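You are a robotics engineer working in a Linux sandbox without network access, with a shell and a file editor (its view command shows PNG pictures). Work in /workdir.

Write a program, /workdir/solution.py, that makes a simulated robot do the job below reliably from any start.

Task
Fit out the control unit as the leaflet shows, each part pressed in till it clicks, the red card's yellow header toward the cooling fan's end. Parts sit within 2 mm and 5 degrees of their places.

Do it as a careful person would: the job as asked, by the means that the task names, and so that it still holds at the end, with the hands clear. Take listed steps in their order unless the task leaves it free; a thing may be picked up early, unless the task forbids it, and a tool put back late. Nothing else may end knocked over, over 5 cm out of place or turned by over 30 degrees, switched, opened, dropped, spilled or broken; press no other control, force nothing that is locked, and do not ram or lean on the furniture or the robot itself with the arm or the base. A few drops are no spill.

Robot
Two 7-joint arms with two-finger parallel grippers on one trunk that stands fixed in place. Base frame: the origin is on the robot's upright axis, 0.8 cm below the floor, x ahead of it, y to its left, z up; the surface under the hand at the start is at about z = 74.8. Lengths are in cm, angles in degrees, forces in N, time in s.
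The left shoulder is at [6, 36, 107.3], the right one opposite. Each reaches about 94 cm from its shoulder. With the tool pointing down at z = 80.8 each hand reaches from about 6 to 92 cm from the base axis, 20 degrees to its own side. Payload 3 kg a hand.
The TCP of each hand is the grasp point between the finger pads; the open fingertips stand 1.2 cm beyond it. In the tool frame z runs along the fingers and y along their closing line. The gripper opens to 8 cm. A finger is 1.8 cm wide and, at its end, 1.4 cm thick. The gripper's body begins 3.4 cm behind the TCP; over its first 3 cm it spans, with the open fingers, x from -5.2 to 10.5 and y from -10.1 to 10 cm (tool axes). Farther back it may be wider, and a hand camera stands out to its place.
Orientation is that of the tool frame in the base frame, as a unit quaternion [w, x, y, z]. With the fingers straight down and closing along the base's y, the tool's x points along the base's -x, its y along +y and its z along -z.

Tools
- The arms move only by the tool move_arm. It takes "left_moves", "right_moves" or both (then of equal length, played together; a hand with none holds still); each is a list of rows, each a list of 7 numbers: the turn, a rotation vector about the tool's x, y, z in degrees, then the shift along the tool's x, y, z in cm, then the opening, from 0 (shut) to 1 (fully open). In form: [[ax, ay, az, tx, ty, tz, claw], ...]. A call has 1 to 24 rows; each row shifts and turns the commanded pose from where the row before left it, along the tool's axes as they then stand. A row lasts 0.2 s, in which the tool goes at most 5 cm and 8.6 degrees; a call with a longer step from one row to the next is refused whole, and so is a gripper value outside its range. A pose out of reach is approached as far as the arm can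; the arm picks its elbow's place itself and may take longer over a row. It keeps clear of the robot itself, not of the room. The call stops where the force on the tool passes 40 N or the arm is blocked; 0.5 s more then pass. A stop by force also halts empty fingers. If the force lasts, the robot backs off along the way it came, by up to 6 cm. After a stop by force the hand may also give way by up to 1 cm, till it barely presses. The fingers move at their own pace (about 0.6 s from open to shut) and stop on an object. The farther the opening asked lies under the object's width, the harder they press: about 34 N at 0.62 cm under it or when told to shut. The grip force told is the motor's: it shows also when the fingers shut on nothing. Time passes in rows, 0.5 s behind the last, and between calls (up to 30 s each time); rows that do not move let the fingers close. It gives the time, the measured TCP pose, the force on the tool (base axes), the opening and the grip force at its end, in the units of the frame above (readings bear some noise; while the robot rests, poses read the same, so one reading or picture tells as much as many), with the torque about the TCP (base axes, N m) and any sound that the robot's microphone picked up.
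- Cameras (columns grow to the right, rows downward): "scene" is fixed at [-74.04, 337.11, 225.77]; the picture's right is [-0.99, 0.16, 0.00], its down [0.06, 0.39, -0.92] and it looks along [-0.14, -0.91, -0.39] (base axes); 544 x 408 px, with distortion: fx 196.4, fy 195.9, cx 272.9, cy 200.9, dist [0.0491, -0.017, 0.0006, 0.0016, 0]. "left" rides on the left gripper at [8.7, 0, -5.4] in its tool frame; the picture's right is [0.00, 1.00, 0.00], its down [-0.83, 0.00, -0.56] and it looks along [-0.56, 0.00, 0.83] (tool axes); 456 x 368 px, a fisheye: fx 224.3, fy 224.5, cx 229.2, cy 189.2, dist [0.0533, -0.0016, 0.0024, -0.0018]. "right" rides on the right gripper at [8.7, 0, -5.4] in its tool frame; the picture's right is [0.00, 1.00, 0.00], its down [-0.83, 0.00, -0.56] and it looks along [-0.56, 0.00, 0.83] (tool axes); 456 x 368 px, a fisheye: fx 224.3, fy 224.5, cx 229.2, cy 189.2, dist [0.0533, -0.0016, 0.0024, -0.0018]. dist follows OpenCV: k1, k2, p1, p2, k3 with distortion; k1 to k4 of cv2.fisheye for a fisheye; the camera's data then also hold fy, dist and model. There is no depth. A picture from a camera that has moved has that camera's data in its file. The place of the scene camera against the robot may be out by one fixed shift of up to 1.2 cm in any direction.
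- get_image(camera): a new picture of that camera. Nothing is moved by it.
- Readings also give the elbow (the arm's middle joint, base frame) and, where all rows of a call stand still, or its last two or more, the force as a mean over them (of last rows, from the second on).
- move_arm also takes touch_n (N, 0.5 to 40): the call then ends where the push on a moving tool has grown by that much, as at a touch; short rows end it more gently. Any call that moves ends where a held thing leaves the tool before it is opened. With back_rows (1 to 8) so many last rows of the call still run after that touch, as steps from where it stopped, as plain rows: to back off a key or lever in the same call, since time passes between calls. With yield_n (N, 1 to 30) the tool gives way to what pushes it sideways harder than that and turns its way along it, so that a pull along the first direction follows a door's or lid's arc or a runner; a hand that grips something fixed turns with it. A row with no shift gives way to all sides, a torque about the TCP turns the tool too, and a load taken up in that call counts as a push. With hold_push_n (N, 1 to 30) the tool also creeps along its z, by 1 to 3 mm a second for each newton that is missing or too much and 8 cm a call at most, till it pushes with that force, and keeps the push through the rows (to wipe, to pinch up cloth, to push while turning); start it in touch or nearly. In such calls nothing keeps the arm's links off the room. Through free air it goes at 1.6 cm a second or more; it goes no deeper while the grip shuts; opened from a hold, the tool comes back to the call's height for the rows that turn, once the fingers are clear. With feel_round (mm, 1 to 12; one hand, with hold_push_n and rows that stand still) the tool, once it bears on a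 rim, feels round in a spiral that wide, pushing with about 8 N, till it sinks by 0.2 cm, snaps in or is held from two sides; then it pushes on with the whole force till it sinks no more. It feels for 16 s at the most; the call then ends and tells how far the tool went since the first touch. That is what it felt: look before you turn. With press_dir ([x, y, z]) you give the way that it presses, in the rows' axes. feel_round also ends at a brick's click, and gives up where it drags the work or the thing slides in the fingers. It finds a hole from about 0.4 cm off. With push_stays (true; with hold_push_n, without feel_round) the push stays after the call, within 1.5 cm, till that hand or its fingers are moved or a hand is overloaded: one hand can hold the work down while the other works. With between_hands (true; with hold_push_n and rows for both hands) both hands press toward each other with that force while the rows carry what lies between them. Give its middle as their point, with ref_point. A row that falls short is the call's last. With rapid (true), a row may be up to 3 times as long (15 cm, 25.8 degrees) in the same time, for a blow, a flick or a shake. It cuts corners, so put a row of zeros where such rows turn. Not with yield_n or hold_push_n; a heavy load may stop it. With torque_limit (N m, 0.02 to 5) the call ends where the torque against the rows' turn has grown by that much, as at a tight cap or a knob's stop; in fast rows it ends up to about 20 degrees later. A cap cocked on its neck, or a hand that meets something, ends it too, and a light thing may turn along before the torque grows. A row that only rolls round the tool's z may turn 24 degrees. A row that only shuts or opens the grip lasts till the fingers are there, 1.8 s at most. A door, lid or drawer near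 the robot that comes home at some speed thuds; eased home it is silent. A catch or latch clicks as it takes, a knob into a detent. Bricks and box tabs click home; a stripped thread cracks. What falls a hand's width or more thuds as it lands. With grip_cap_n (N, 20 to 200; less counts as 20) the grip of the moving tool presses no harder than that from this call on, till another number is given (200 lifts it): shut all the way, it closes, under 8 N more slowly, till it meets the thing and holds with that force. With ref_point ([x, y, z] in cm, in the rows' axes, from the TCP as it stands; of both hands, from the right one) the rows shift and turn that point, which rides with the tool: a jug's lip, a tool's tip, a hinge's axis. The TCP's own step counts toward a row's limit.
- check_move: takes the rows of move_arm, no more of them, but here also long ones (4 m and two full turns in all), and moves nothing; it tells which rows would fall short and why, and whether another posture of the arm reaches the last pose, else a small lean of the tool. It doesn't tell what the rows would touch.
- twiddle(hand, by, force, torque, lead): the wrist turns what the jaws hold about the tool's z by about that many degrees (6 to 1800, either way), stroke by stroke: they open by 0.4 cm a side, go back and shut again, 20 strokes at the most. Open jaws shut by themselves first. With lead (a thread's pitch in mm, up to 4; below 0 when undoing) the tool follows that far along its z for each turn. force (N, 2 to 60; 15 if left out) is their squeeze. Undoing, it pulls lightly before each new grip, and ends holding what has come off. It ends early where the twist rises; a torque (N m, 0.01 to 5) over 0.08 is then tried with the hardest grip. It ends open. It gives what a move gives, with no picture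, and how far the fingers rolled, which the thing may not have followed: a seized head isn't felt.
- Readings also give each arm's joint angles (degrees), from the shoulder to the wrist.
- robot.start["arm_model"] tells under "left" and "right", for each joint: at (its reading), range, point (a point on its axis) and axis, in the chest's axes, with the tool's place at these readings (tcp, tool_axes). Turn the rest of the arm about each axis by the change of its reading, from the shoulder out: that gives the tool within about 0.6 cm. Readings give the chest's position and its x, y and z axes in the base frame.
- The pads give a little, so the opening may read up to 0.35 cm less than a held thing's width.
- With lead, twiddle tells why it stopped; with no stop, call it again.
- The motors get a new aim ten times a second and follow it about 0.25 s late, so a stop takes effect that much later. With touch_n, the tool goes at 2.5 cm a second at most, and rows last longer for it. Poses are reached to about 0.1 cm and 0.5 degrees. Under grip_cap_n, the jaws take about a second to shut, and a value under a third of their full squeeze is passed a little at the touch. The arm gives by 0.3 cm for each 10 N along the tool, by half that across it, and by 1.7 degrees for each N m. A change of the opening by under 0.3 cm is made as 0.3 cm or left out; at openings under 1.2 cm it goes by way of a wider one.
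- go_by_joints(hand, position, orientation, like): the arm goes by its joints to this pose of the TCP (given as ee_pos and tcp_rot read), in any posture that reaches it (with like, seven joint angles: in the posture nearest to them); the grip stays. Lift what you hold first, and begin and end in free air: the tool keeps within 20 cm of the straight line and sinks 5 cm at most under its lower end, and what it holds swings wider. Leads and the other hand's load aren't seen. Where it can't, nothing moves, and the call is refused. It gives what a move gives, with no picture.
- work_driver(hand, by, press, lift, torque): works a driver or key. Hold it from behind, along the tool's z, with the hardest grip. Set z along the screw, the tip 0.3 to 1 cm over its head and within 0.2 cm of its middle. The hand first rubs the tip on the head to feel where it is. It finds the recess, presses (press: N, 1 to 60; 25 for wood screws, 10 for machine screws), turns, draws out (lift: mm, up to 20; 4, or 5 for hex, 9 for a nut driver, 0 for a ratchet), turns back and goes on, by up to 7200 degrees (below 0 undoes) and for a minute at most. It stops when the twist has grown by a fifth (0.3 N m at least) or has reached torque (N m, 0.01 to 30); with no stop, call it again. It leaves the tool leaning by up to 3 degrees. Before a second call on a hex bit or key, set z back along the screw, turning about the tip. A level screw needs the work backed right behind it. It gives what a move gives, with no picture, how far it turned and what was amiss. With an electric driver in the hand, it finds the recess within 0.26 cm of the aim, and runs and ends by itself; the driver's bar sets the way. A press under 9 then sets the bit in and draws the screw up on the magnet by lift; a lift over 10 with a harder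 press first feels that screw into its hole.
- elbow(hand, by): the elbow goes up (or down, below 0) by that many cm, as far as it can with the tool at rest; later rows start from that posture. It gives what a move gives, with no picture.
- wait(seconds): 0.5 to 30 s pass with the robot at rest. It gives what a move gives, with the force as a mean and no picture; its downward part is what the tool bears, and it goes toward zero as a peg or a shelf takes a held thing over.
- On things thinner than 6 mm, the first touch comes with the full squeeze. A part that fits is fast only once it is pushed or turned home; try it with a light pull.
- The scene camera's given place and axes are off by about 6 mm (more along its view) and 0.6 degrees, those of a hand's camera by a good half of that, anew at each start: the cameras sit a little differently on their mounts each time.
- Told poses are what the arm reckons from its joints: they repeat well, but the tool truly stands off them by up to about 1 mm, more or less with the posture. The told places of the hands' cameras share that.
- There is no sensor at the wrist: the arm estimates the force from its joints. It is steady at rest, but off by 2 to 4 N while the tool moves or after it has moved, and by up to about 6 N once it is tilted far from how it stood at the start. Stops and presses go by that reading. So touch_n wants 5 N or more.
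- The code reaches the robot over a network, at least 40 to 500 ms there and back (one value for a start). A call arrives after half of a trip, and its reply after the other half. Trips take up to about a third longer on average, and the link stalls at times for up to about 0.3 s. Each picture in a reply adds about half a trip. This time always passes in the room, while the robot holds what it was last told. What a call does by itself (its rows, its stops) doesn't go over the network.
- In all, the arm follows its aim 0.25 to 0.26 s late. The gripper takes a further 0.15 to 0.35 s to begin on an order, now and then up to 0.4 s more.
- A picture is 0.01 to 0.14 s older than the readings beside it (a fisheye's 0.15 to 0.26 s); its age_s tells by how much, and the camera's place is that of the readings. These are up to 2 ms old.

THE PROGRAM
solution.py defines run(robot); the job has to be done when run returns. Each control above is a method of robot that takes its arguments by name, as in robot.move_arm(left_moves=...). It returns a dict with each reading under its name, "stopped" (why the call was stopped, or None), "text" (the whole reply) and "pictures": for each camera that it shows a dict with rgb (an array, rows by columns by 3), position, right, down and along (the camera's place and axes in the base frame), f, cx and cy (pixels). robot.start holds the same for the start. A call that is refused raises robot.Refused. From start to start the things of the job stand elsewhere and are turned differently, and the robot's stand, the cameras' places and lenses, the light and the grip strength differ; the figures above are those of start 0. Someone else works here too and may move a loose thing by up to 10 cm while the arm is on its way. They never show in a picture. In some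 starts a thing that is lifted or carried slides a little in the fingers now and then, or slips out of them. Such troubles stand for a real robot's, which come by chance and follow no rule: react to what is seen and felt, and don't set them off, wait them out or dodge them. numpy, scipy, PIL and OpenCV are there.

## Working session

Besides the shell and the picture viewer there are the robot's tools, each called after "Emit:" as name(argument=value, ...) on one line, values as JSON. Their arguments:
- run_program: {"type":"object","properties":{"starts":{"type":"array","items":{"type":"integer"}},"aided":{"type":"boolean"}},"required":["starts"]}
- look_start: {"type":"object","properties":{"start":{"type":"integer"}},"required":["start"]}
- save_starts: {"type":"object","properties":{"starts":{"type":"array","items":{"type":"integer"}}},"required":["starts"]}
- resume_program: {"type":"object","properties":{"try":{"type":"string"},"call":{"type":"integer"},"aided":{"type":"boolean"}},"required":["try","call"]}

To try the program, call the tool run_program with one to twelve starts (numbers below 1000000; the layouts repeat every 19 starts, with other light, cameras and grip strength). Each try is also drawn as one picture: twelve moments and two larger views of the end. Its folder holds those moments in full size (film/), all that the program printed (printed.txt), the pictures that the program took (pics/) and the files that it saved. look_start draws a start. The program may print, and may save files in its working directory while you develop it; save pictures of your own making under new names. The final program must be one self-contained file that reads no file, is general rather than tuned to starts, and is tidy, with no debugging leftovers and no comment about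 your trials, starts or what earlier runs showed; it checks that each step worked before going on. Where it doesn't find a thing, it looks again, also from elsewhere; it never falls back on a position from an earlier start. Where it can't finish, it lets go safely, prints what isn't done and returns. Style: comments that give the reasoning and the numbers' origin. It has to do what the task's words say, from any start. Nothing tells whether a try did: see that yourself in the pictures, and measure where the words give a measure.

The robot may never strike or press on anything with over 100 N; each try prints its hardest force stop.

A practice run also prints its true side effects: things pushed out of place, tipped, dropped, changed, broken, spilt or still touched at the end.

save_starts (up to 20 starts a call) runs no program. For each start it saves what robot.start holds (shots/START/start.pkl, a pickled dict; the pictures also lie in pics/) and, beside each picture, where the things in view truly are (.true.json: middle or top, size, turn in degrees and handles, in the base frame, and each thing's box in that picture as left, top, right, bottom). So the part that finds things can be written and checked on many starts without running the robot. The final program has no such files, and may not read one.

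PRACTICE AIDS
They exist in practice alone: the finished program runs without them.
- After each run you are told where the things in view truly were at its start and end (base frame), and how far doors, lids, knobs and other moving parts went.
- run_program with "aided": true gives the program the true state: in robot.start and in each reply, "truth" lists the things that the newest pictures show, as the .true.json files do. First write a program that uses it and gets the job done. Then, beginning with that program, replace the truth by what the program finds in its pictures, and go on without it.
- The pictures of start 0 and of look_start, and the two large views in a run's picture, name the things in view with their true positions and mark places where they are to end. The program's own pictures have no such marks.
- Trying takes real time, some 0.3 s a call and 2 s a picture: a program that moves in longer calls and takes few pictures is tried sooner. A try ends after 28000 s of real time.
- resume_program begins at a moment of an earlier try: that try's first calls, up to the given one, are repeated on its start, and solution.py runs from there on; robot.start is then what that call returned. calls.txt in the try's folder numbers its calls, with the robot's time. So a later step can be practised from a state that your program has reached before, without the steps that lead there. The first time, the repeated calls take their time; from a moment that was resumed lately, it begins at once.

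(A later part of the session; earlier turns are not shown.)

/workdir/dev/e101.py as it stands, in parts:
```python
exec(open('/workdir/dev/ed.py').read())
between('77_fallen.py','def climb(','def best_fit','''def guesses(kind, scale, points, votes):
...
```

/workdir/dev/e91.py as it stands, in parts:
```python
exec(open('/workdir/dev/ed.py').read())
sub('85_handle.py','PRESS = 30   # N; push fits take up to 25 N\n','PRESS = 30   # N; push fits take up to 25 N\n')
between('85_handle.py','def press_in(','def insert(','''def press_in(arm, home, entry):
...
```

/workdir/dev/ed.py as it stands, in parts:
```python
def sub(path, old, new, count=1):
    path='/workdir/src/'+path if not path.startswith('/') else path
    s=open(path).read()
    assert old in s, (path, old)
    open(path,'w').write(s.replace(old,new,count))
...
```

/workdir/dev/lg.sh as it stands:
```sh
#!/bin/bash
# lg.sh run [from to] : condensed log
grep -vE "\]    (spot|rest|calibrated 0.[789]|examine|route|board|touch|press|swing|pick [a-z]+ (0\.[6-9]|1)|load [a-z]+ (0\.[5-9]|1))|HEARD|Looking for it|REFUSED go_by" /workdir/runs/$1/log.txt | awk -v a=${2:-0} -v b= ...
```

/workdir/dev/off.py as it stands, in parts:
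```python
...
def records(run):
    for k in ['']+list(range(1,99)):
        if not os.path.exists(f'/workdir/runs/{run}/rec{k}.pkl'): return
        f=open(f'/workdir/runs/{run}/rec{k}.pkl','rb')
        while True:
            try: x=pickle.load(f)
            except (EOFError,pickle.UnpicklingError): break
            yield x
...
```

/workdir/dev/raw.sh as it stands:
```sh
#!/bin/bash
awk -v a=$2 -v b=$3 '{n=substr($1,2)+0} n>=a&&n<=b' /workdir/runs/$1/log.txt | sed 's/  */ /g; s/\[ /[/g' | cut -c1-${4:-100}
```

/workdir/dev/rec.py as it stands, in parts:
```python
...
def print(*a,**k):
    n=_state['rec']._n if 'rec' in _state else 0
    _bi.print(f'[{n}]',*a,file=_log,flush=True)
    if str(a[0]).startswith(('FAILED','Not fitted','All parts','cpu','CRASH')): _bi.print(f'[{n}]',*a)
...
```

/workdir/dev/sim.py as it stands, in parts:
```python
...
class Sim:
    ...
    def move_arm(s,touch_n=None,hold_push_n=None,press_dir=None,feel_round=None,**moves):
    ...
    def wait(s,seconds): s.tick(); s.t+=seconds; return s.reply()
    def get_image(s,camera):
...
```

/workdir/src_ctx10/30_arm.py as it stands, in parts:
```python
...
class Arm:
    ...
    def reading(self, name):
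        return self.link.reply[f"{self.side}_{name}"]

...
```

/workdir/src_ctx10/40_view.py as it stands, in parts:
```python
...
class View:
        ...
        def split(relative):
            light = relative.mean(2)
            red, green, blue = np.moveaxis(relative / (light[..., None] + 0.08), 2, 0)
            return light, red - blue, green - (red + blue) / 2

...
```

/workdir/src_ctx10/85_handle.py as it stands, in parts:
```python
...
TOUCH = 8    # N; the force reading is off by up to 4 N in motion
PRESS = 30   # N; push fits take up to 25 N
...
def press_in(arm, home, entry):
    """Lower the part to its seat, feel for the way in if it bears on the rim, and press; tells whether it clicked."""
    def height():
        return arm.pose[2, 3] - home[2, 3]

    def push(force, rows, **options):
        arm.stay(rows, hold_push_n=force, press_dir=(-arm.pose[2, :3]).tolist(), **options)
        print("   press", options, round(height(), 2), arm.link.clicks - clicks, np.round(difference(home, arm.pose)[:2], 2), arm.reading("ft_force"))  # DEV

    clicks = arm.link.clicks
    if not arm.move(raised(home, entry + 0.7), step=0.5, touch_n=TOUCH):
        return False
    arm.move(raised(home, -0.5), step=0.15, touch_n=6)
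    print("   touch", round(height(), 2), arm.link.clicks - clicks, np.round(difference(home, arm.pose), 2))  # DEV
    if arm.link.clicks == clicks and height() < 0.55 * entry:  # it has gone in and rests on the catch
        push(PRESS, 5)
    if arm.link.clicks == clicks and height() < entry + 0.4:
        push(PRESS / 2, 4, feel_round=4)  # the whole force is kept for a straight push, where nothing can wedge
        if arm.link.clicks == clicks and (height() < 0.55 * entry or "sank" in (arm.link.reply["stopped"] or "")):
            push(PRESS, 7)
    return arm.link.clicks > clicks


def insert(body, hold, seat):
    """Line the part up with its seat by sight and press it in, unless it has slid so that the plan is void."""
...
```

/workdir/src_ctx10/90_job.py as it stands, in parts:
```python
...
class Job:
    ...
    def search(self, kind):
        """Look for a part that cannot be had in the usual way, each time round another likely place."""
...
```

Emit:
run_program(starts=[210,211,212,213,214,215,216,217,218,219,220,221])

```text
start 210: the program ran to its end; ended at 1704 s after 749 calls; force stops 4, the hardest at 46 N; side effects: none; picture: runs/034_start210/film.png
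truly, at the start (base frame, cm): control chassis middle [74.8, -6.0, 75.6], turned -97.0 degrees; plug-in relay middle [80.0, 26.6, 74.5], turned 36.0 degrees; plug-in relay middle [49.4, -2.1, 74.5], turned 76.0 degrees; plug-in relay middle [85.7, 14.1, 74.5], turned -137.0 degrees; cartridge fuse middle [64.9, 23.3, 74.0], turned 0.0 degrees; cartridge fuse middle [62.1, 15.3, 74.0], turned 153.0 degrees; cartridge fuse middle [60.6, 8.5, 74.0], turned -93.0 degrees; three-way terminal block middle [56.2, -2.7, 74.1], turned 148.0 degrees; five-way terminal block middle [55.9, -21.6, 74.1], turned 24.0 degrees; two-way terminal block middle [54.9, 2.3, 74.1], turned 54.0 degrees; four-way terminal block middle [57.9, -11.8, 74.1], turned 108.0 degrees; encoder module middle [43.3, -37.9, 74.1], turned -105.0 degrees; cooling fan middle [86.9, -30.1, 74.2], turned -53.0 degrees; board pillar middle [68.4, -27.6, 74.0], turned 58.0 degrees; board pillar middle [63.5, -49.0, 74.0], turned 32.0 degrees; board pillar middle [47.4, 3.8, 74.0], turned 55.0 degrees
truly, at the end (base frame, cm): control chassis middle [74.8, -6.0, 75.6], turned -97.0 degrees; plug-in relay middle [83.0, 6.1, 77.2], turned -97.0 degrees; plug-in relay middle [82.4, 1.2, 77.3], turned -96.0 degrees; plug-in relay middle [81.8, -3.6, 77.2], turned 83.0 degrees; cartridge fuse middle [76.4, 7.4, 76.7], turned 84.0 degrees; cartridge fuse middle [75.9, 3.6, 76.7], turned 84.0 degrees; cartridge fuse middle [75.5, -0.1, 76.7], turned 84.0 degrees; three-way terminal block middle [68.9, 6.6, 76.6], turned -97.0 degrees; five-way terminal block middle [68.0, -0.9, 76.6], turned 83.0 degrees; two-way terminal block middle [67.2, -8.4, 76.6], turned -97.0 degrees; four-way terminal block middle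 [66.3, -15.9, 76.6], turned -97.0 degrees; encoder module middle [81.2, -9.0, 77.5], turned -96.0 degrees; cooling fan middle [80.0, -17.5, 78.1], turned -7.0 degrees; board pillar middle [75.2, -17.0, 76.8], turned -14.0 degrees; board pillar middle [72.7, -6.9, 76.8], turned -36.0 degrees; board pillar middle [71.5, -16.5, 76.8], turned 142.0 degrees
[749] All parts are fitted.
[749] cpu 164 time 1703.5

start 211: the program ran to its end; ended at 1770 s after 801 calls; force stops 0; side effects: none; picture: runs/034_start211/film.png
truly, at the start (base frame, cm): control chassis middle [51.4, 10.9, 75.9], turned 85.0 degrees; plug-in relay middle [62.0, 39.1, 74.9], turned -40.0 degrees; plug-in relay middle [45.1, 46.3, 74.9], turned 150.0 degrees; plug-in relay middle [49.7, 37.9, 74.9], turned -78.0 degrees; cartridge fuse middle [68.0, 21.8, 74.5], turned -86.0 degrees; cartridge fuse middle [61.4, 55.9, 74.5], turned 65.0 degrees; cartridge fuse middle [53.7, 32.0, 74.5], turned 119.0 degrees; three-way terminal block middle [50.8, 58.3, 74.6], turned 76.0 degrees; five-way terminal block middle [35.4, 1.5, 74.6], turned 173.0 degrees; two-way terminal block middle [64.7, 25.5, 74.6], turned 104.0 degrees; four-way terminal block middle [41.0, 39.6, 74.6], turned -18.0 degrees; encoder module middle [52.8, -27.3, 74.6], turned 157.0 degrees; cooling fan middle [37.2, -12.7, 74.7], turned -120.0 degrees; board pillar middle [59.8, 31.3, 74.5], turned -97.0 degrees; board pillar middle [34.5, 22.8, 74.5], turned -155.0 degrees; board pillar middle [36.1, 7.7, 74.5], turned 91.0 degrees
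truly, at the end (base frame, cm): control chassis middle [51.3, 10.9, 75.9], turned 85.0 degrees; plug-in relay middle [44.4, -0.1, 77.4], turned 85.0 degrees; cartridge fuse middle [50.3, -1.1, 76.9], turned -95.0 degrees; cartridge fuse middle [50.6, 2.2, 76.9], turned 85.0 degrees; cartridge fuse middle [50.9, 5.6, 76.9], turned 85.0 degrees; three-way terminal block middle [56.9, -0.2, 76.8], turned 85.0 degrees; five-way terminal block middle [57.5, 6.5, 76.8], turned 85.0 degrees; two-way terminal block middle [58.1, 13.2, 76.8], turned 85.0 degrees; four-way terminal block middle [58.6, 19.9, 76.8], turned 85.0 degrees; board pillar middle [50.7, 20.5, 77.0], turned -6.0 degrees; board pillar middle [53.9, 20.3, 77.0], turned -5.0 degrees; logic card middle [51.9, 16.1, 78.5], turned 85.0 degrees; ear plug tub middle [41.8, -89.1, 76.5], turned -87.0 degrees; lens cleaner bottle middle [50.0, -92.6, 77.5], turned -87.0 degrees
[801] All parts are fitted.
[801] cpu 111 time 1770.4

start 212: the program ran to its end; ended at 1547 s after 733 calls; force stops 0; side effects: none; picture: runs/034_start212/film.png
truly, at the start (base frame, cm): control chassis middle [61.8, 11.8, 75.2], turned -88.0 degrees; plug-in relay middle [64.8, 42.8, 74.2], turned 145.0 degrees; plug-in relay middle [50.4, 43.7, 74.2], turned 62.0 degrees; plug-in relay middle [45.2, 29.4, 74.2], turned -127.0 degrees; cartridge fuse middle [68.9, 32.4, 73.7], turned -76.0 degrees; cartridge fuse middle [63.6, 52.7, 73.7], turned 91.0 degrees; cartridge fuse middle [57.9, 32.8, 73.7], turned -169.0 degrees; three-way terminal block middle [46.1, 35.3, 73.9], turned -27.0 degrees; five-way terminal block middle [74.3, 32.5, 73.9], turned 58.0 degrees; two-way terminal block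 middle [41.6, 6.6, 73.9], turned -69.0 degrees; four-way terminal block middle [71.2, 56.6, 73.9], turned -22.0 degrees; encoder module middle [74.5, -13.3, 73.9], turned -67.0 degrees; cooling fan middle [88.2, -17.1, 73.9], turned -130.0 degrees; board pillar middle [43.0, 11.1, 73.8], turned -28.0 degrees; board pillar middle [66.1, -10.4, 73.8], turned 175.0 degrees; board pillar middle [76.5, -1.9, 73.8], turned 128.0 degrees
truly, at the end (base frame, cm): control chassis middle [61.8, 11.8, 75.2], turned -88.0 degrees; plug-in relay middle [67.6, 24.0, 76.7], turned 92.0 degrees; plug-in relay middle [67.7, 19.4, 76.8], turned 93.0 degrees; plug-in relay middle [67.9, 15.0, 76.8], turned -88.0 degrees; cartridge fuse middle [61.6, 17.3, 76.2], turned 92.0 degrees; two-way terminal block middle [55.2, 8.6, 76.1], turned 92.0 degrees; four-way terminal block middle [55.4, 1.7, 76.1], turned -88.0 degrees; encoder module middle [68.0, 10.1, 77.0], turned -87.0 degrees; cooling fan middle [68.1, 2.1, 77.5], turned -178.0 degrees; board pillar middle [63.7, 1.9, 76.3], turned -178.0 degrees; board pillar middle [60.3, 1.8, 76.3], turned 167.0 degrees; board pillar middle [60.0, 10.8, 76.3], turned 152.0 degrees; logic card middle [61.8, 6.4, 77.9], turned -88.0 degrees; ear plug tub middle [47.9, -90.7, 75.6], turned -88.0 degrees
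[733] All parts are fitted.
[733] cpu 103 time 1547.3

start 213: the program ran to its end; ended at 1761 s after 829 calls; force stops 1, the hardest at 40 N; side effects: none; picture: runs/034_start213/film.png
truly, at the start (base frame, cm): control chassis middle [71.2, 11.9, 76.9], turned -78.0 degrees; plug-in relay middle [61.8, 43.3, 75.8], turned -113.0 degrees; plug-in relay middle [65.5, 30.7, 75.8], turned 180.0 degrees; plug-in relay middle [53.4, 37.3, 75.8], turned 147.0 degrees; cartridge fuse middle [44.6, 23.6, 75.3], turned 148.0 degrees; cartridge fuse middle [62.7, 51.8, 75.3], turned -64.0 degrees; cartridge fuse middle [53.8, 58.1, 75.3], turned -130.0 degrees; three-way terminal block middle [75.0, 39.5, 75.5], turned 155.0 degrees; five-way terminal block middle [50.0, 30.2, 75.5], turned 44.0 degrees; two-way terminal block middle [58.5, 31.4, 75.5], turned -56.0 degrees; four-way terminal block middle [46.8, 42.9, 75.5], turned 160.0 degrees; encoder module middle [91.0, -14.7, 75.5], turned 16.0 degrees; cooling fan middle [51.4, -10.6, 75.5], turned 158.0 degrees; board pillar middle [52.9, 11.6, 75.3], turned -43.0 degrees; board pillar middle [57.0, -26.9, 75.3], turned 93.0 degrees; board pillar middle [67.9, -22.5, 75.3], turned -141.0 degrees
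truly, at the end (base frame, cm): control chassis middle [71.2, 11.9, 76.9], turned -78.0 degrees; plug-in relay middle [75.0, 25.9, 78.6], turned -78.0 degrees; plug-in relay middle [76.0, 21.2, 78.6], turned 102.0 degrees; plug-in relay middle [77.0, 16.4, 78.6], turned 102.0 degrees; cartridge fuse middle [68.4, 25.1, 78.0], turned 102.0 degrees; cartridge fuse middle [69.2, 21.4, 78.0], turned 102.0 degrees; cartridge fuse middle [70.0, 17.7, 78.0], turned 102.0 degrees; three-way terminal block middle [61.6, 22.0, 77.9], turned -78.0 degrees; five-way terminal block middle [63.1, 14.6, 77.9], turned -78.0 degrees; two-way terminal block middle [64.7, 7.2, 77.9], turned -78.0 degrees; four-way terminal block middle [66.3, -0.1, 77.9], turned -78.0 degrees; encoder module middle [78.2, 11.1, 78.9], turned -77.0 degrees; cooling fan middle [79.7, 2.7, 79.4], turned 102.0 degrees; board pillar middle [69.4, 10.4, 78.1], turned 161.0 degrees; board pillar middle [75.0, 1.7, 78.1], turned -160.0 degrees; board pillar middle [73.0, 11.2, 78.1], turned -18.0 degrees
[829] All parts are fitted.
[829] cpu 219 time 1761.2

start 214: the program ran to its end; ended at 1739 s after 763 calls; force stops 0; side effects: none; picture: runs/034_start214/film.png
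truly, at the start (base frame, cm): control chassis middle [60.7, 3.1, 76.6], turned -104.0 degrees; plug-in relay middle [48.3, 11.5, 75.6], turned -74.0 degrees; plug-in relay middle [57.9, 42.4, 75.6], turned 162.0 degrees; plug-in relay middle [71.0, 35.2, 75.6], turned -119.0 degrees; cartridge fuse middle [75.1, 22.2, 75.2], turned 50.0 degrees; cartridge fuse middle [81.0, 34.9, 75.2], turned 19.0 degrees; cartridge fuse middle [56.2, 27.4, 75.2], turned 53.0 degrees; three-way terminal block middle [63.2, 28.3, 75.3], turned -127.0 degrees; five-way terminal block middle [77.4, 10.5, 75.3], turned -121.0 degrees; two-way terminal block middle [81.1, 26.1, 75.3], turned 170.0 degrees; four-way terminal block middle [42.7, 3.1, 75.3], turned -164.0 degrees; encoder module middle [70.7, -38.4, 75.3], turned -130.0 degrees; cooling fan middle [43.1, -26.1, 75.4], turned 179.0 degrees; board pillar middle [72.9, -11.3, 75.2], turned -162.0 degrees; board pillar middle [51.4, 29.2, 75.2], turned 15.0 degrees; board pillar middle [67.6, -17.5, 75.2], turned -144.0 degrees
truly, at the end (base frame, cm): control chassis middle [60.7, 3.1, 76.6], turned -105.0 degrees; plug-in relay middle [67.3, 4.4, 78.1], turned -105.0 degrees; plug-in relay middle [68.4, 8.6, 78.1], turned 76.0 degrees; plug-in relay middle [69.5, 12.9, 78.1], turned 76.0 degrees; cartridge fuse middle [63.8, 14.9, 77.6], turned 75.0 degrees; cartridge fuse middle [62.9, 11.6, 77.6], turned 75.0 degrees; cartridge fuse middle [62.0, 8.3, 77.6], turned 75.0 degrees; three-way terminal block middle [57.0, 15.1, 77.5], turned 75.0 degrees; five-way terminal block middle [55.2, 8.5, 77.5], turned -105.0 degrees; two-way terminal block middle [53.5, 1.9, 77.5], turned -105.0 degrees; four-way terminal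 block middle [51.8, -4.6, 77.5], turned -104.0 degrees; encoder module middle [66.0, -0.3, 78.3], turned -104.0 degrees; cooling fan middle [63.8, -7.8, 78.9], turned 165.0 degrees; board pillar middle [56.4, -5.9, 77.7], turned 135.0 degrees; board pillar middle [59.6, -6.7, 77.7], turned 157.0 degrees; board pillar middle [58.6, 2.6, 77.7], turned 134.0 degrees
[763] All parts are fitted.
[763] cpu 98 time 1739.1

start 215: the program ran to its end; ended at 1775 s after 850 calls; force stops 0; side effects: none; picture: runs/034_start215/film.png
truly, at the start (base frame, cm): control chassis middle [58.3, 1.8, 75.7], turned -99.0 degrees; plug-in relay middle [62.6, 39.7, 74.7], turned 114.0 degrees; plug-in relay middle [65.8, 24.8, 74.7], turned -99.0 degrees; plug-in relay middle [72.3, 20.1, 74.7], turned -97.0 degrees; cartridge fuse middle [78.6, 34.8, 74.2], turned -166.0 degrees; cartridge fuse middle [59.1, 28.4, 74.2], turned 81.0 degrees; cartridge fuse middle [40.3, 16.3, 74.2], turned 21.0 degrees; three-way terminal block middle [66.5, 32.0, 74.4], turned 14.0 degrees; five-way terminal block middle [42.2, -15.2, 74.4], turned -82.0 degrees; two-way terminal block middle [45.5, 38.1, 74.4], turned 139.0 degrees; four-way terminal block middle [50.1, 25.5, 74.4], turned 127.0 degrees; encoder module middle [60.3, -18.5, 74.4], turned -138.0 degrees; cooling fan middle [55.7, -32.0, 74.4], turned -165.0 degrees; board pillar middle [48.9, -17.2, 74.2], turned 61.0 degrees; board pillar middle [36.9, -26.8, 74.2], turned 78.0 degrees; board pillar middle [45.4, 16.0, 74.2], turned -123.0 degrees
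truly, at the end (base frame, cm): control chassis middle [58.2, 1.8, 75.7], turned -99.0 degrees; plug-in relay middle [66.5, 13.0, 77.4], turned 81.0 degrees; plug-in relay middle [65.8, 8.4, 77.3], turned 81.0 degrees; plug-in relay middle [65.1, 3.9, 77.4], turned -99.0 degrees; cartridge fuse middle [60.3, 14.5, 76.8], turned 81.0 degrees; cartridge fuse middle [59.7, 11.0, 76.8], turned 81.0 degrees; cartridge fuse middle [59.1, 7.4, 76.8], turned 80.0 degrees; three-way terminal block middle [53.1, 14.1, 76.7], turned -99.0 degrees; five-way terminal block middle [51.9, 7.0, 76.7], turned -99.0 degrees; two-way terminal block middle [50.8, -0.2, 76.7], turned -99.0 degrees; four-way terminal block middle [49.6, -7.3, 76.7], turned -99.0 degrees; encoder module middle [64.2, -1.3, 77.5], turned -100.0 degrees; cooling fan middle [62.7, -9.4, 78.2], turned 171.0 degrees; board pillar middle [58.1, -8.7, 76.9], turned -121.0 degrees; board pillar middle [59.6, 0.5, 76.9], turned 171.0 degrees; board pillar middle [54.6, -8.1, 76.9], turned 143.0 degrees
[850] All parts are fitted.
[850] cpu 131 time 1774.5

start 216: the program ran to its end; ended at 1664 s after 714 calls; force stops 1, the hardest at 40 N; side effects: none; picture: runs/034_start216/film.png
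truly, at the start (base frame, cm): control chassis middle [56.1, -1.8, 75.2], turned -96.0 degrees; plug-in relay middle [53.8, 26.1, 74.2], turned -174.0 degrees; plug-in relay middle [50.8, 41.9, 74.2], turned -39.0 degrees; plug-in relay middle [55.6, 32.5, 74.2], turned 29.0 degrees; cartridge fuse middle [73.6, 20.1, 73.7], turned -118.0 degrees; cartridge fuse middle [72.1, 43.8, 73.7], turned 5.0 degrees; cartridge fuse middle [41.5, 27.0, 73.7], turned 75.0 degrees; three-way terminal block middle [62.8, 38.5, 73.9], turned -153.0 degrees; five-way terminal block middle [39.7, -11.2, 73.9], turned 35.0 degrees; two-way terminal block middle [65.0, 21.0, 73.9], turned 15.0 degrees; four-way terminal block middle [32.7, -9.0, 73.9], turned -96.0 degrees; encoder module middle [64.5, -31.7, 73.9], turned 63.0 degrees; cooling fan middle [71.6, -24.8, 73.9], turned -102.0 degrees; board pillar middle [45.7, 15.7, 73.8], turned 95.0 degrees; board pillar middle [47.9, 20.4, 73.8], turned 170.0 degrees; board pillar middle [53.6, -38.3, 73.8], turned 148.0 degrees
truly, at the end (base frame, cm): control chassis middle [56.1, -1.8, 75.2], turned -96.0 degrees; plug-in relay middle [63.6, 9.5, 76.8], turned 84.0 degrees; plug-in relay middle [63.1, 5.0, 76.7], turned 83.0 degrees; plug-in relay middle [62.6, 0.5, 76.8], turned 83.0 degrees; cartridge fuse middle [57.5, 10.6, 76.3], turned 84.0 degrees; cartridge fuse middle [57.1, 7.2, 76.3], turned 84.0 degrees; cartridge fuse middle [56.7, 3.6, 76.3], turned -97.0 degrees; five-way terminal block middle [49.8, 2.9, 76.2], turned -96.0 degrees; two-way terminal block middle [49.0, -4.1, 76.2], turned -96.0 degrees; four-way terminal block middle [48.2, -11.0, 76.2], turned -96.0 degrees; encoder module middle [62.1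, -4.5, 77.0], turned -96.0 degrees; cooling fan middle [61.0, -12.5, 77.6], turned 83.0 degrees; board pillar middle [53.1, -11.6, 76.3], turned 159.0 degrees; board pillar middle [56.5, -12.0, 76.3], turned 175.0 degrees; logic card middle [55.3, -7.3, 78.0], turned -96.0 degrees; wire reel middle [82.8, -59.9, 75.6], turned -100.0 degrees
[714] All parts are fitted.
[714] cpu 123 time 1664.1

start 217: the program ran to its end; ended at 1556 s after 765 calls; force stops 0; side effects: none; picture: runs/034_start217/film.png
truly, at the start (base frame, cm): control chassis middle [53.7, 18.0, 76.3], turned -80.0 degrees; plug-in relay middle [45.9, 41.2, 75.4], turned -150.0 degrees; plug-in relay middle [42.4, 47.9, 75.4], turned -44.0 degrees; plug-in relay middle [37.2, 37.3, 75.4], turned -68.0 degrees; cartridge fuse middle [71.3, 48.5, 74.9], turned -32.0 degrees; cartridge fuse middle [53.2, 52.2, 74.9], turned 31.0 degrees; cartridge fuse middle [65.9, 58.1, 74.9], turned -4.0 degrees; three-way terminal block middle [38.9, 15.6, 75.1], turned -47.0 degrees; five-way terminal block middle [33.0, 30.0, 75.1], turned 75.0 degrees; two-way terminal block middle [55.1, 37.9, 75.1], turned 72.0 degrees; four-way terminal block middle [43.9, 55.1, 75.1], turned 57.0 degrees; encoder module middle [62.0, -22.0, 75.1], turned 81.0 degrees; cooling fan middle [69.3, 11.7, 75.1], turned 131.0 degrees; board pillar middle [42.1, -1.9, 74.9], turned 60.0 degrees; board pillar middle [35.4, 1.4, 74.9], turned 2.0 degrees; board pillar middle [46.4, -12.5, 74.9], turned -123.0 degrees
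truly, at the end (base frame, cm): control chassis middle [53.7, 18.0, 76.3], turned -80.0 degrees; cartridge fuse middle [51.5, 30.1, 77.4], turned 101.0 degrees; four-way terminal block middle [48.9, 7.2, 77.3], turned 100.0 degrees; encoder module middle [60.0, 17.2, 78.1], turned -80.0 degrees; cooling fan middle [61.2, 9.4, 78.7], turned 10.0 degrees; board pillar middle [56.9, 8.6, 77.4], turned -169.0 degrees; board pillar middle [53.6, 8.0, 77.4], turned 161.0 degrees; logic card middle [54.5, 12.6, 79.1], turned -80.0 degrees; ear plug tub middle [51.7, -86.6, 76.9], turned -82.0 degrees; lens cleaner bottle middle [60.2, -89.4, 78.0], turned -82.0 degrees; barrier cream bottle middle [52.9, -94.6, 79.0], turned -82.0 degrees
[765] All parts are fitted.
[765] cpu 101 time 1555.9

start 218: the program ran to its end; ended at 1585 s after 735 calls; force stops 0; side effects: none; picture: runs/034_start218/film.png
truly, at the start (base frame, cm): control chassis middle [59.7, -4.3, 76.9], turned 81.0 degrees; plug-in relay middle [82.1, 23.4, 76.0], turned 144.0 degrees; plug-in relay middle [73.1, 34.6, 76.0], turned 3.0 degrees; plug-in relay middle [74.9, 14.9, 76.0], turned 167.0 degrees; cartridge fuse middle [41.9, 17.7, 75.6], turned 137.0 degrees; cartridge fuse middle [39.4, 12.7, 75.6], turned -68.0 degrees; cartridge fuse middle [67.0, 18.6, 75.6], turned 32.0 degrees; three-way terminal block middle [47.4, -0.9, 75.7], turned -170.0 degrees; five-way terminal block middle [38.9, -5.6, 75.7], turned -164.0 degrees; two-way terminal block middle [58.4, 30.8, 75.7], turned 78.0 degrees; four-way terminal block middle [61.5, 20.4, 75.7], turned 101.0 degrees; encoder module middle [43.1, -21.8, 75.7], turned -2.0 degrees; cooling fan middle [33.1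, -27.5, 75.7], turned -100.0 degrees; board pillar middle [37.4, -16.5, 75.6], turned -3.0 degrees; board pillar middle [48.9, -24.8, 75.6], turned 91.0 degrees; board pillar middle [69.3, -42.1, 75.6], turned -63.0 degrees
truly, at the end (base frame, cm): control chassis middle [59.5, -4.3, 76.9], turned 81.0 degrees; plug-in relay middle [53.3, -6.1, 78.4], turned 81.0 degrees; plug-in relay middle [52.6, -10.3, 78.4], turned 81.0 degrees; plug-in relay middle [52.0, -14.5, 78.4], turned 81.0 degrees; cartridge fuse middle [57.7, -15.9, 77.9], turned 81.0 degrees; cartridge fuse middle [58.2, -12.6, 77.9], turned -99.0 degrees; cartridge fuse middle [58.7, -9.4, 77.9], turned 81.0 degrees; three-way terminal block middle [64.2, -15.5, 77.8], turned -99.0 degrees; five-way terminal block middle [65.2, -9.0, 77.8], turned -100.0 degrees; two-way terminal block middle [66.3, -2.5, 77.8], turned 81.0 degrees; four-way terminal block middle [67.4, 4.0, 77.8], turned 81.0 degrees; encoder module middle [54.1, -1.5, 78.6], turned 81.0 degrees; cooling fan middle [55.5, 5.9, 79.1], turned -99.0 degrees; board pillar middle [58.3, -3.1, 78.0], turned -9.0 degrees; board pillar middle [61.5, -3.6, 78.0], turned -40.0 degrees; board pillar middle [62.8, 4.7, 78.0], turned -40.0 degrees
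[735] All parts are fitted.
[735] cpu 123 time 1584.6

start 219: the program ran to its end; ended at 1782 s after 792 calls; force stops 1, the hardest at 40 N; side effects: none; picture: runs/034_start219/film.png
truly, at the start (base frame, cm): control chassis middle [68.4, 14.2, 75.2], turned -89.0 degrees; plug-in relay middle [87.0, 31.8, 74.2], turned -14.0 degrees; plug-in relay middle [75.9, 33.0, 74.2], turned 88.0 degrees; plug-in relay middle [62.9, 60.4, 74.2], turned 11.0 degrees; cartridge fuse middle [82.7, 9.3, 73.8], turned -94.0 degrees; cartridge fuse middle [72.8, 40.9, 73.8], turned 58.0 degrees; cartridge fuse middle [52.2, 46.7, 73.8], turned -77.0 degrees; three-way terminal block middle [50.0, 17.8, 74.0], turned 5.0 degrees; five-way terminal block middle [48.0, -0.7, 74.0], turned -82.0 degrees; two-way terminal block middle [65.5, 37.3, 74.0], turned 39.0 degrees; four-way terminal block middle [54.9, 18.4, 74.0], turned -160.0 degrees; encoder module middle [89.9, -22.9, 74.0], turned 90.0 degrees; cooling fan middle [77.8, -12.9, 74.0], turned 76.0 degrees; board pillar middle [49.7, 30.0, 73.8], turned -37.0 degrees; board pillar middle [55.0, 12.9, 73.8], turned 116.0 degrees; board pillar middle [47.9, 10.5, 73.8], turned 98.0 degrees
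truly, at the end (base frame, cm): control chassis middle [68.3, 14.2, 75.2], turned -89.0 degrees; plug-in relay middle [74.2, 17.2, 76.7], turned 92.0 degrees; plug-in relay middle [74.1, 21.5, 76.7], turned 91.0 degrees; plug-in relay middle [74.0, 25.8, 76.7], turned 92.0 degrees; cartridge fuse middle [68.0, 26.2, 76.2], turned -88.0 degrees; cartridge fuse middle [68.1, 22.8, 76.2], turned 91.0 degrees; cartridge fuse middle [68.2, 19.4, 76.3], turned 91.0 degrees; three-way terminal block middle [61.5, 24.6, 76.1], turned -89.0 degrees; five-way terminal block middle [61.7, 17.9, 76.1], turned 91.0 degrees; two-way terminal block middle [61.9, 11.1, 76.1], turned -89.0 degrees; four-way terminal block middle [62.1, 4.4, 76.1], turned -88.0 degrees; encoder module middle [74.3, 12.4, 76.9], turned -89.0 degrees; cooling fan middle [74.3, 4.7, 77.5], turned -179.0 degrees; board pillar middle [69.8, 13.3, 76.3], turned 2.0 degrees; board pillar middle [70.0, 4.6, 76.3], turned -178.0 degrees; board pillar middle [66.5, 13.2, 76.3], turned 151.0 degrees
[792] All parts are fitted.
[792] cpu 112 time 1782.3

start 220: the program ran to its end; ended at 1606 s after 749 calls; force stops 0; side effects: none; picture: runs/034_start220/film.png
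truly, at the start (base frame, cm): control chassis middle [59.5, -2.6, 75.8], turned -71.0 degrees; plug-in relay middle [62.5, 30.9, 74.7], turned 40.0 degrees; plug-in relay middle [60.2, 46.7, 74.7], turned 129.0 degrees; plug-in relay middle [63.1, 24.3, 74.7], turned 172.0 degrees; cartridge fuse middle [38.9, 1.8, 74.2], turned 136.0 degrees; cartridge fuse middle [40.8, 14.7, 74.2], turned 107.0 degrees; cartridge fuse middle [39.8, 35.8, 74.2], turned 98.0 degrees; three-way terminal block middle [68.7, 30.4, 74.4], turned 81.0 degrees; five-way terminal block middle [37.0, 8.0, 74.4], turned -103.0 degrees; two-way terminal block middle [43.2, 28.9, 74.4], turned 22.0 degrees; four-way terminal block middle [51.1, 27.3, 74.4], turned -29.0 degrees; encoder module middle [53.9, -35.3, 74.4], turned -14.0 degrees; cooling fan middle [38.2, -14.0, 74.5], turned 16.0 degrees; board pillar middle [46.0, 34.0, 74.3], turned -81.0 degrees; board pillar middle [34.7, -4.0, 74.3], turned -35.0 degrees; board pillar middle [41.7, 21.2, 74.3], turned 132.0 degrees
truly, at the end (base frame, cm): control chassis middle [59.6, -2.6, 75.8], turned -71.0 degrees; plug-in relay middle [61.6, 11.7, 77.5], turned 110.0 degrees; plug-in relay middle [63.2, 7.1, 77.4], turned 110.0 degrees; plug-in relay middle [64.7, 2.5, 77.5], turned -70.0 degrees; cartridge fuse middle [55.2, 10.0, 76.9], turned 110.0 degrees; cartridge fuse middle [56.4, 6.4, 76.9], turned -71.0 degrees; cartridge fuse middle [57.6, 2.9, 76.9], turned 110.0 degrees; three-way terminal block middle [48.9, 6.1, 76.8], turned -71.0 degrees; five-way terminal block middle [51.3, -1.0, 76.8], turned 109.0 degrees; two-way terminal block middle [53.8, -8.0, 76.8], turned -71.0 degrees; four-way terminal block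 middle [56.2, -15.1, 76.8], turned 109.0 degrees; encoder module middle [66.4, -2.4, 77.7], turned -71.0 degrees; cooling fan middle [69.1, -10.6, 78.3], turned -161.0 degrees; board pillar middle [64.6, -12.2, 77.0], turned -161.0 degrees; board pillar middle [61.1, -13.3, 77.0], turned 170.0 degrees; board pillar middle [58.0, -4.3, 77.0], turned -10.0 degrees
[749] All parts are fitted.
[749] cpu 115 time 1606.4

start 221: the program ran to its end; ended at 1597 s after 692 calls; force stops 1, the hardest at 40 N; side effects: none; picture: runs/034_start221/film.png
truly, at the start (base frame, cm): control chassis middle [62.7, 0.3, 76.2], turned 111.0 degrees; plug-in relay middle [63.8, 40.4, 75.2], turned -90.0 degrees; plug-in relay middle [54.8, 20.7, 75.2], turned 155.0 degrees; plug-in relay middle [43.3, 24.6, 75.2], turned -147.0 degrees; cartridge fuse middle [42.9, 29.8, 74.8], turned 169.0 degrees; cartridge fuse middle [84.7, 28.7, 74.8], turned 13.0 degrees; cartridge fuse middle [44.0, 17.0, 74.8], turned 92.0 degrees; three-way terminal block middle [58.0, 31.8, 75.0], turned 25.0 degrees; five-way terminal block middle [42.9, -8.2, 75.0], turned 153.0 degrees; two-way terminal block middle [54.0, 30.1, 75.0], turned 0.0 degrees; four-way terminal block middle [68.9, 23.6, 75.0], turned 16.0 degrees; encoder module middle [71.2, -19.7, 75.0], turned -95.0 degrees; cooling fan middle [47.7, -35.6, 75.0], turned -77.0 degrees; board pillar middle [39.8, -28.2, 74.8], turned 5.0 degrees; board pillar middle [42.0, 5.7, 74.8], turned -120.0 degrees; board pillar middle [49.1, -24.3, 74.8], turned -91.0 degrees
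truly, at the end (base frame, cm): control chassis middle [62.6, 0.2, 76.2], turned 111.0 degrees; plug-in relay middle [61.0, -12.9, 77.8], turned 111.0 degrees; plug-in relay middle [59.5, -8.8, 77.8], turned 111.0 degrees; plug-in relay middle [57.9, -4.7, 77.8], turned -70.0 degrees; cartridge fuse middle [66.9, -11.2, 77.4], turned -69.0 degrees; cartridge fuse middle [65.7, -8.0, 77.2], turned 111.0 degrees; cartridge fuse middle [64.5, -4.8, 77.2], turned 110.0 degrees; three-way terminal block middle [72.6, -7.5, 77.2], turned 111.0 degrees; five-way terminal block middle [70.2, -1.1, 77.2], turned -69.0 degrees; two-way terminal block middle [67.8, 5.3, 77.2], turned 111.0 degrees; four-way terminal block middle [65.3, 11.7, 77.2], turned 111.0 degrees; encoder module middle [56.2, -0.2, 78.0], turned -69.0 degrees; cooling fan middle [53.7, 7.3, 78.5], turned 21.0 degrees; board pillar middle [57.8, 8.8, 77.3], turned 22.0 degrees; board pillar middle [60.9, 0.6, 77.3], turned 14.0 degrees; board pillar middle [64.0, 1.8, 77.3], turned -14.0 degrees
[692] All parts are fitted.
[692] cpu 119 time 1596.4
```

```bash
cd /workdir && for r in 210 211 212 213 214 215 216 217 218 219 220 221; do echo "== $r"; dev/lg.sh 034_start$r | sed 's/ok|/./g' | cut -c1-900; done; cat dev/calls.py
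```

```text
== 210
....[244] close_on 0.0 4.31|[246] the fingers missed the cooling fan.|....[450] load right 0.15 0.15 [0.01 -0.02 0. ] [0. 0.1 -0. ]|.........[749] All parts are fitted.|[749] cpu 164 time 1703.5|
== 211
.....[263] SLIP|....[513] load right 0.35 0.35 [0.03 0. 0.01] [-0. -1.1 0. ]|........[801] All parts are fitted.|[801] cpu 111 time 1770.4|
== 212
.................[733] All parts are fitted.|[733] cpu 103 time 1547.3|
== 213
[70] pick left 0.0 [0. 0. 0. 0. 0. -0.] 0.0|[70] the orange relay is no longer where it was.|........[474] load left 0.44 0.44 [-0.01 -0.02 -0.06] [0. 0.1 -0. ]|.[543] load left 0.12 0.86 [-0.33 -0. -0.28] [-0. -1.4 -0. ]|......[743] load left 0.47 0.47 [-0.03 -0. -0.05] [-0. -0. 0.]|..[829] All parts are fitted.|[829] cpu 219 time 1761.2|
== 214
...[210] load right 0.48 0.48 [0.01 -0.03 -0.03] [-0. 0. 0.1]|......[474] load right 0.45 0.45 [0.02 -0. -0.02] [-0. -1.2 0. ]|........[763] All parts are fitted.|[763] cpu 98 time 1739.1|
== 215
..[160] SLIP|....[353] load right 0.23 0.71 [0.13 0.03 0.2 ] [-0. -0.7 0. ]|.[392] SLIP|[392] the right hand was stopped on its way.|.[468] SLIP|[481] locate pillar [48.1 -22.4 73.8] -0.0|....[649] SLIP|.....[850] All parts are fitted.|[850] cpu 131 time 1774.5|
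== 216
.........[410] load left 0.25 0.25 [0. -0. 0.] [-0. -0. -0.]|.[448] load left 0.25 0.25 [-0.02 -0. -0.03] [-0. 0.2 -0. ]|.[488] load left 0.48 0.48 [0.02 -0.01 0.02] [-0. -0.1 0. ]|......[714] All parts are fitted.|[714] cpu 123 time 1664.1|
== 217
.[112] pick left 0.0 [0. 0. -0. 0. 0. -0.] 0.5|[112] the blue relay is no longer where it was.|.....[354] load right 0.2 0.73 [-0.04 0.01 0.38] [-0. 0.1 0. ]|..........[710] SLIP|.[765] All parts are fitted.|[765] cpu 101 time 1555.9|
== 218
...........[526] load left 0.38 0.38 [0.01 -0.01 -0.01] [0. 0.2 -0. ]|......[735] All parts are fitted.|[735] cpu 123 time 1584.6|
== 219
.................[792] All parts are fitted.|[792] cpu 112 time 1782.3|
== 220
..[155] SLIP|......[410] load right 0.25 0.25 [0.02 -0. 0.03] [0. -0.2 -0. ]|..[494] load left 0.47 0.47 [0.01 0. -0.04] [-0. 0.2 0. ]|...[580] SLIP|....[749] All parts are fitted.|[749] cpu 115 time 1606.4|
== 221
.........[426] load left 0.3 0.3 [-0.03 -0. -0.07] [-0. -0.4 0. ]|..[499] load left 0.15 0.15 [-0.01 0. -0.04] [0. -0.4 -0. ]|......[692] All parts are fitted.|[692] cpu 119 time 1596.4|
exec(open('/workdir/dev/off.py').read())
run,a,b=sys.argv[1],int(sys.argv[2]),int(sys.argv[3])
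for i,(n,k,r) in enumerate(records(run)):
    if i>b: break
    if i<a: continue
    if isinstance(r,str): print(i,n,'REFUSED',r[:100]); continue
    if n=='get_image': print(i,'image',k['camera']); continue
    h='left' if 'left_moves' in k or k.get('hand')=='left' else 'right'
    rows=k.get(h+'_moves',[])
    print(i,n[:4],h[0],len(rows),{x:y for x,y in k.items() if x in('touch_n','hold_push_n','feel_round')},'t',r['time'],r[h+'_ee_pos'],'F',r[h+'_ft_force'],'o',r[h+'_opening'],r.get('heard') or '',(r['stopped'] or '')[:110])
```

```bash
cd /workdir && cat > dev/t111.py <<'E'
exec(open('/workdir/dev/off.py').read())
for run in sys.argv[1:]:
  for i,(n,k,r) in enumerate(records(run)):
    if isinstance(r,str) or n=='get_image' or n=='start': continue
    s=r['stopped'] or ''
    if 'force' in s.lower() and ('40' in s or 'passed' in s or 'over' in s):
        print(run,i,n,{x:y for x,y in k.items() if x in('touch_n','hold_push_n','feel_round')},r.get('heard'),s[:150])
E
python3 dev/t111.py 034_start210 034_start213 034_start216 034_start219 034_start221
```

```text
034_start210 96 move_arm {'hold_push_n': 30} snap stopped in row 7 (right hand): the force on the tool passed its limit at 43 N (the readings are from after the stop); the commanded pose is now the me
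034_start210 131 move_arm {'hold_push_n': 30} snap stopped in row 5 (left hand): the force on the tool passed its limit at 40 N (the readings are from after the stop); the commanded pose is now the mea
034_start210 382 move_arm {'hold_push_n': 30} snap stopped in row 4 (left hand): the force on the tool passed its limit at 43 N (the readings are from after the stop); the commanded pose is now the mea
034_start210 418 move_arm {'hold_push_n': 30} snap stopped in row 4 (left hand): the force on the tool passed its limit at 46 N (the readings are from after the stop); the commanded pose is now the mea
034_start213 149 move_arm {'hold_push_n': 30} snap stopped in row 4 (left hand): the force on the tool passed its limit at 40 N (the readings are from after the stop); the commanded pose is now the mea
034_start216 320 move_arm {'hold_push_n': 30} snap stopped in row 4 (right hand): the force on the tool passed its limit at 40 N (the readings are from after the stop); the commanded pose is now the me
034_start219 218 move_arm {'touch_n': 5} None stopped in row 13 (right hand): the force on the tool passed its limit at 40 N (the readings are from after the stop); the commanded pose is now the m
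034_start221 93 move_arm {'hold_push_n': 30} snap stopped in row 4 (right hand): the force on the tool passed its limit at 40 N (the readings are from after the stop); the commanded pose is now the me
```

```bash
cd /workdir && grep -nE "touch|press|fuse is in" runs/034_start221/log.txt | sed -n 11,22p | cut -c1-150; dev/raw.sh 034_start210 225 247 | cut -c1-160
```

```text
55:[222]    press {'feel_round': 4} 0.31 0 [ 0.02 -0.14] [0.5, -1.2, -2.6]
56:[223]    press {} -0.02 1 [-0.1  -0.04] [-8.2, 6.8, 30.0]
65:[248]    touch 0.12 0 [ 0.02 -0.03 -0.12 -0.33 -0.13  0.05]
66:[249]    press {} -0.01 1 [-0.03 -0.02] [-6.6, -6.7, 30.0]
77:[289]    touch 0.62 0 [-0.01  0.01 -0.62 -0.14 -0.23  0.1 ]
78:[290]    press {'feel_round': 4} 0.16 1 [0.   0.02] [0.5, -1.6, -0.8]
79:[292] The yellow fuse is in.
88:[323]    touch 0.41 0 [-0.26 -0.   -0.32  0.19 -0.13 -0.17]
89:[324]    press {} -0.06 1 [-0.02 -0.03] [-9.4, -0.5, 31.3]
90:[327] The red fuse is in.
100:[362]    touch 0.55 0 [ 0.03 -0.01 -0.55  0.37  0.12 -0.21]
101:[363]    press {'feel_round': 4} 0.37 0 [0.08 0.13] [1.5, 0.9, 0.1]
[226] load right 1.0 1.0 [-0.01 0. 0. ] [0.3 0.3 0. ]
[226] board 0.93 [-0.02 -0. 0.02 0. 0. 0.02]
[229] touch 0.64 0 [0.2 0.01 -0.61 0.14 0.07 -0.34]
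[230] press {'feel_round': 4} 0.1 1 [0.03 -0.04] [0.7, 0.1, -1.9]
[232] The encoder module is in.
[235] examine cooling fan [1.11 nan] 0.3 1.0
[238] examine cooling fan [1.07 nan] 0.37 1.0
[241] pick right 1.0 [-0.02 0.03 0. 0. 0. -0.21] 0.8
[244] close_on 0.0 4.31
[246] Looking again: the fingers missed the cooling fan.
```

```bash
cd /workdir && python3 dev/calls.py 034_start221 288 292 | cut -c1-260; python3 dev/calls.py 034_start219 214 220 | cut -c1-200; dev/raw.sh 034_start219 195 225 | cut -c1-140; cat > solution.py <<'E'
def run(robot):
    side = "left" if robot.start["left_grasp_force"] > 5 else "right"
    def show(tag, r):
        t = robot.get_image(camera=side)["truth"]
        print(tag, r[side + "_ee_pos"], r[side + "_ft_force"], r.get("heard"), [(x["centre"], x["foot_top_z"], x["tilt"]) for x in t if "fuse" in x["name"]])
    show("start", robot.wait(seconds=1))
    show("push", robot.move_arm(**{side + "_moves": [[0] * 7] * 6}, hold_push_n=25))
    show("open", robot.move_arm(**{side + "_moves": [[0] * 6 + [0.5]] * 2}))
    show("up", robot.move_arm(**{side + "_moves": [[0, 0, 0, 0, 0, -2, 0.5]] * 2}))
    raise SystemError("experiment only")
E
```

```text
288 move l 10 {'touch_n': 8} t 676.4 [66.97, -11.25, 79.85] F [-0.2, -0.1, -1.6] o 2.43  
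289 move l 13 {'touch_n': 6} t 679.0 [66.94, -11.22, 79.09] F [-0.1, 0.1, -0.4] o 2.43  stopped in row 9 (left hand): the force on the tool changed by as much as was asked; the commanded pose now li
290 move l 4 {'hold_push_n': 15.0, 'feel_round': 4} t 685.3 [66.95, -11.21, 78.63] F [0.5, -1.6, -0.8] o 2.43 snap stopped in row 4 (left hand): it sank and bears again, or is held from two sides; the commanded pose is now th
291 move l 1 {} t 686.7 [66.95, -11.21, 78.63] F [0.0, -1.3, -0.7] o 3.65  
292 move l 2 {} t 688.0 [66.93, -11.24, 83.25] F [0.4, -0.6, -1.2] o 3.65  
214 move r 7 {} t 490.2 [57.22, -27.45, 84.7] F [0.0, 1.4, -0.3] o 2.6  
215 wait r 0 {} t 491.7 [57.21, -27.45, 84.7] F [0.0, 1.3, -0.3] o 2.6  
216 image right
217 move r 14 {'touch_n': 8} t 495.7 [57.17, -27.57, 78.1] F [-0.7, 1.1, 0.4] o 2.6  
218 move r 15 {'touch_n': 5} t 498.9 [57.27, -27.52, 76.95] F [-1.1, 0.4, 1.1] o 2.6  stopped in row 13 (right hand): the force on the tool passed its limit at 40 N (the readings are from after th
219 move r 1 {} t 500.5 [57.27, -27.53, 76.95] F [-1.0, 0.3, 0.8] o 3.8  
220 move r 3 {} t 501.8 [57.25, -27.53, 82.39] F [-1.2, 0.5, -1.2] o 3.8  
[199] load left 1.0 1.0 [-0.02 0.02 -0.04] [0.1 -0.5 -0. ]
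[199] route left right False 3.2 447.9
[209] swing left False True [-85. -3. 60. 125. 3. 56. -27.] [-12. -1. -12. 125. -0. 56. -24.] [0.2 0
[213] route right right False 2.1 487.3
[216] load right 1.0 1.0 [-0.02 0.01 -0.04] [-0. 0.6 0. ]
[223] examine orange relay [0.34 nan] 0.7 1.0
```

Emit:
resume_program(try="034_start221", call=290, aided=true)

```text
start 221: the program crashed; ended at 695 s after 8 calls; force stops 1, the hardest at 40 N; side effects: none; picture: runs/035_start221/film.png
truly, at the start (base frame, cm): control chassis middle [62.7, 0.3, 76.2], turned 111.0 degrees; plug-in relay middle [63.8, 40.4, 75.2], turned -90.0 degrees; plug-in relay middle [54.8, 20.7, 75.2], turned 155.0 degrees; plug-in relay middle [43.3, 24.6, 75.2], turned -147.0 degrees; cartridge fuse middle [42.9, 29.8, 74.8], turned 169.0 degrees; cartridge fuse middle [84.7, 28.7, 74.8], turned 13.0 degrees; cartridge fuse middle [44.0, 17.0, 74.8], turned 92.0 degrees; three-way terminal block middle [58.0, 31.8, 75.0], turned 25.0 degrees; five-way terminal block middle [42.9, -8.2, 75.0], turned 153.0 degrees; two-way terminal block middle [54.0, 30.1, 75.0], turned 0.0 degrees; four-way terminal block middle [68.9, 23.6, 75.0], turned 16.0 degrees; encoder module middle [71.2, -19.7, 75.0], turned -95.0 degrees; cooling fan middle [47.7, -35.6, 75.0], turned -77.0 degrees; board pillar middle [39.8, -28.2, 74.8], turned 5.0 degrees; board pillar middle [42.0, 5.7, 74.8], turned -120.0 degrees; board pillar middle [49.1, -24.3, 74.8], turned -91.0 degrees
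truly, at the end (base frame, cm): control chassis middle [62.6, 0.2, 76.2], turned 111.0 degrees; plug-in relay middle [61.1, -12.9, 77.8], turned 112.0 degrees; plug-in relay middle [59.6, -8.8, 77.8], turned 111.0 degrees; plug-in relay middle [58.0, -4.7, 77.8], turned -70.0 degrees; cartridge fuse middle [67.0, -11.2, 77.3], turned -69.0 degrees; five-way terminal block middle [42.9, -8.2, 75.0], turned 153.0 degrees; four-way terminal block middle [68.9, 23.6, 75.0], turned 16.0 degrees; encoder module middle [56.3, -0.2, 78.0], turned -69.0 degrees; cooling fan middle [53.7, 7.3, 78.5], turned 21.0 degrees; board pillar middle [39.8, -28.2, 74.8], turned 5.0 degrees; board pillar middle [49.1, -24.3, 74.8], turned -91.0 degrees; board pillar middle [42.3, -15.2, 74.8], turned -44.0 degrees; logic card middle [69.1, -31.4, 75.9], turned -68.0 degrees; card rest middle [63.2, -28.8, 74.9], turned -65.0 degrees; leaflet middle [94.4, 1.7, 87.6], turned -81.0 degrees
start [66.96, -11.23, 78.63] [0.1, -1.4, -0.8] None [([67.0, -11.2, 77.4], [76.1, 78.6], 1), ([84.7, 28.7, 74.8], [74.2, 75.4], 90), ([44.0, 17.0, 74.8], [74.2, 75.4], 90)]
push [66.96, -11.25, 78.51] [-12.2, 8.6, 24.6] None [([67.0, -11.2, 77.3], [76.0, 78.5], 1), ([84.7, 28.7, 74.8], [74.2, 75.4], 90), ([44.0, 17.0, 74.8], [74.2, 75.4], 90)]
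open [66.96, -11.24, 78.51] [0.2, -1.2, -0.4] None [([67.0, -11.2, 77.3], [76.0, 78.5], 1), ([84.7, 28.7, 74.8], [74.2, 75.4], 90), ([44.0, 17.0, 74.8], [74.2, 75.4], 90)]
up [66.94, -11.19, 80.97] [1.6, -1.0, -1.5] None [([67.0, -11.2, 77.3], [76.0, 78.5], 1), ([84.7, 28.7, 74.8], [74.2, 75.4], 90), ([44.0, 17.0, 74.8], [74.2, 75.4], 90)]
Traceback (most recent call last):
  File "solution.py", line 10, in run
    raise SystemError("experiment only")
SystemError: experiment only
```

```bash
cd /workdir && python3 - <<'E'
import re,glob,collections
res=collections.defaultdict(list)
for f in sorted(glob.glob('runs/03[034]_*/log.txt')):
    L=open(f).read().split('\n'); last=None
    for l in L:
        m=re.search(r'\]    (touch|press \{.*?\}) (-?[\d.]+) (\d)',l)
        if m: last=(m.group(1),float(m.group(2)))
        m=re.search(r'The (.*) is in',l)
        if m: res[(m.group(1).split()[-1],last[0])].append(last[1])
for k in sorted(res): v=sorted(res[k]); print(k,len(v),v[0],v[len(v)//2],v[-3:])
E
cat > /tmp/e.py <<'E'
exec(open('/workdir/dev/ed.py').read())
sub('85_handle.py','''            push(PRESS, 7)
    return arm.link.clicks > clicks
''','''            push(PRESS, 7)
    if arm.link.clicks > clicks and arm.reading("ft_force")[2] < TOUCH:
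        push(PRESS / 2, 4)  # a catch that takes without a firm push does so a millimetre short of home
    return arm.link.clicks > clicks
''')
E
python3 /tmp/e.py
```

```text
('block', "press {'feel_round': 4}") 4 0.03 0.04 [0.04, 0.04, 0.05]
('block', 'press {}') 83 -0.09 0.01 [0.09, 0.11, 0.16]
('block', 'touch') 1 0.05 0.05 [0.05]
('card', 'press {}') 22 -0.04 0.02 [0.09, 0.11, 0.5]
('fan', "press {'feel_round': 4}") 2 -0.07 -0.04 [-0.07, -0.04]
('fan', 'press {}') 21 -0.12 -0.04 [-0.01, 0.02, 0.04]
('fuse', "press {'feel_round': 4}") 23 -0.12 0.03 [0.07, 0.08, 0.16]
('fuse', 'press {}') 46 -0.15 -0.03 [0.06, 0.07, 0.2]
('module', "press {'feel_round': 4}") 7 -0.04 0.05 [0.07, 0.1, 0.13]
('module', 'press {}') 16 -0.12 -0.02 [0.04, 0.04, 0.07]
('pillar', "press {'feel_round': 4}") 15 -0.1 -0.04 [0.03, 0.06, 0.07]
('pillar', 'press {}') 76 -0.4 -0.11 [0.03, 0.04, 0.04]
('relay', 'press {}') 69 -0.11 0.02 [0.13, 0.16, 0.17]
```

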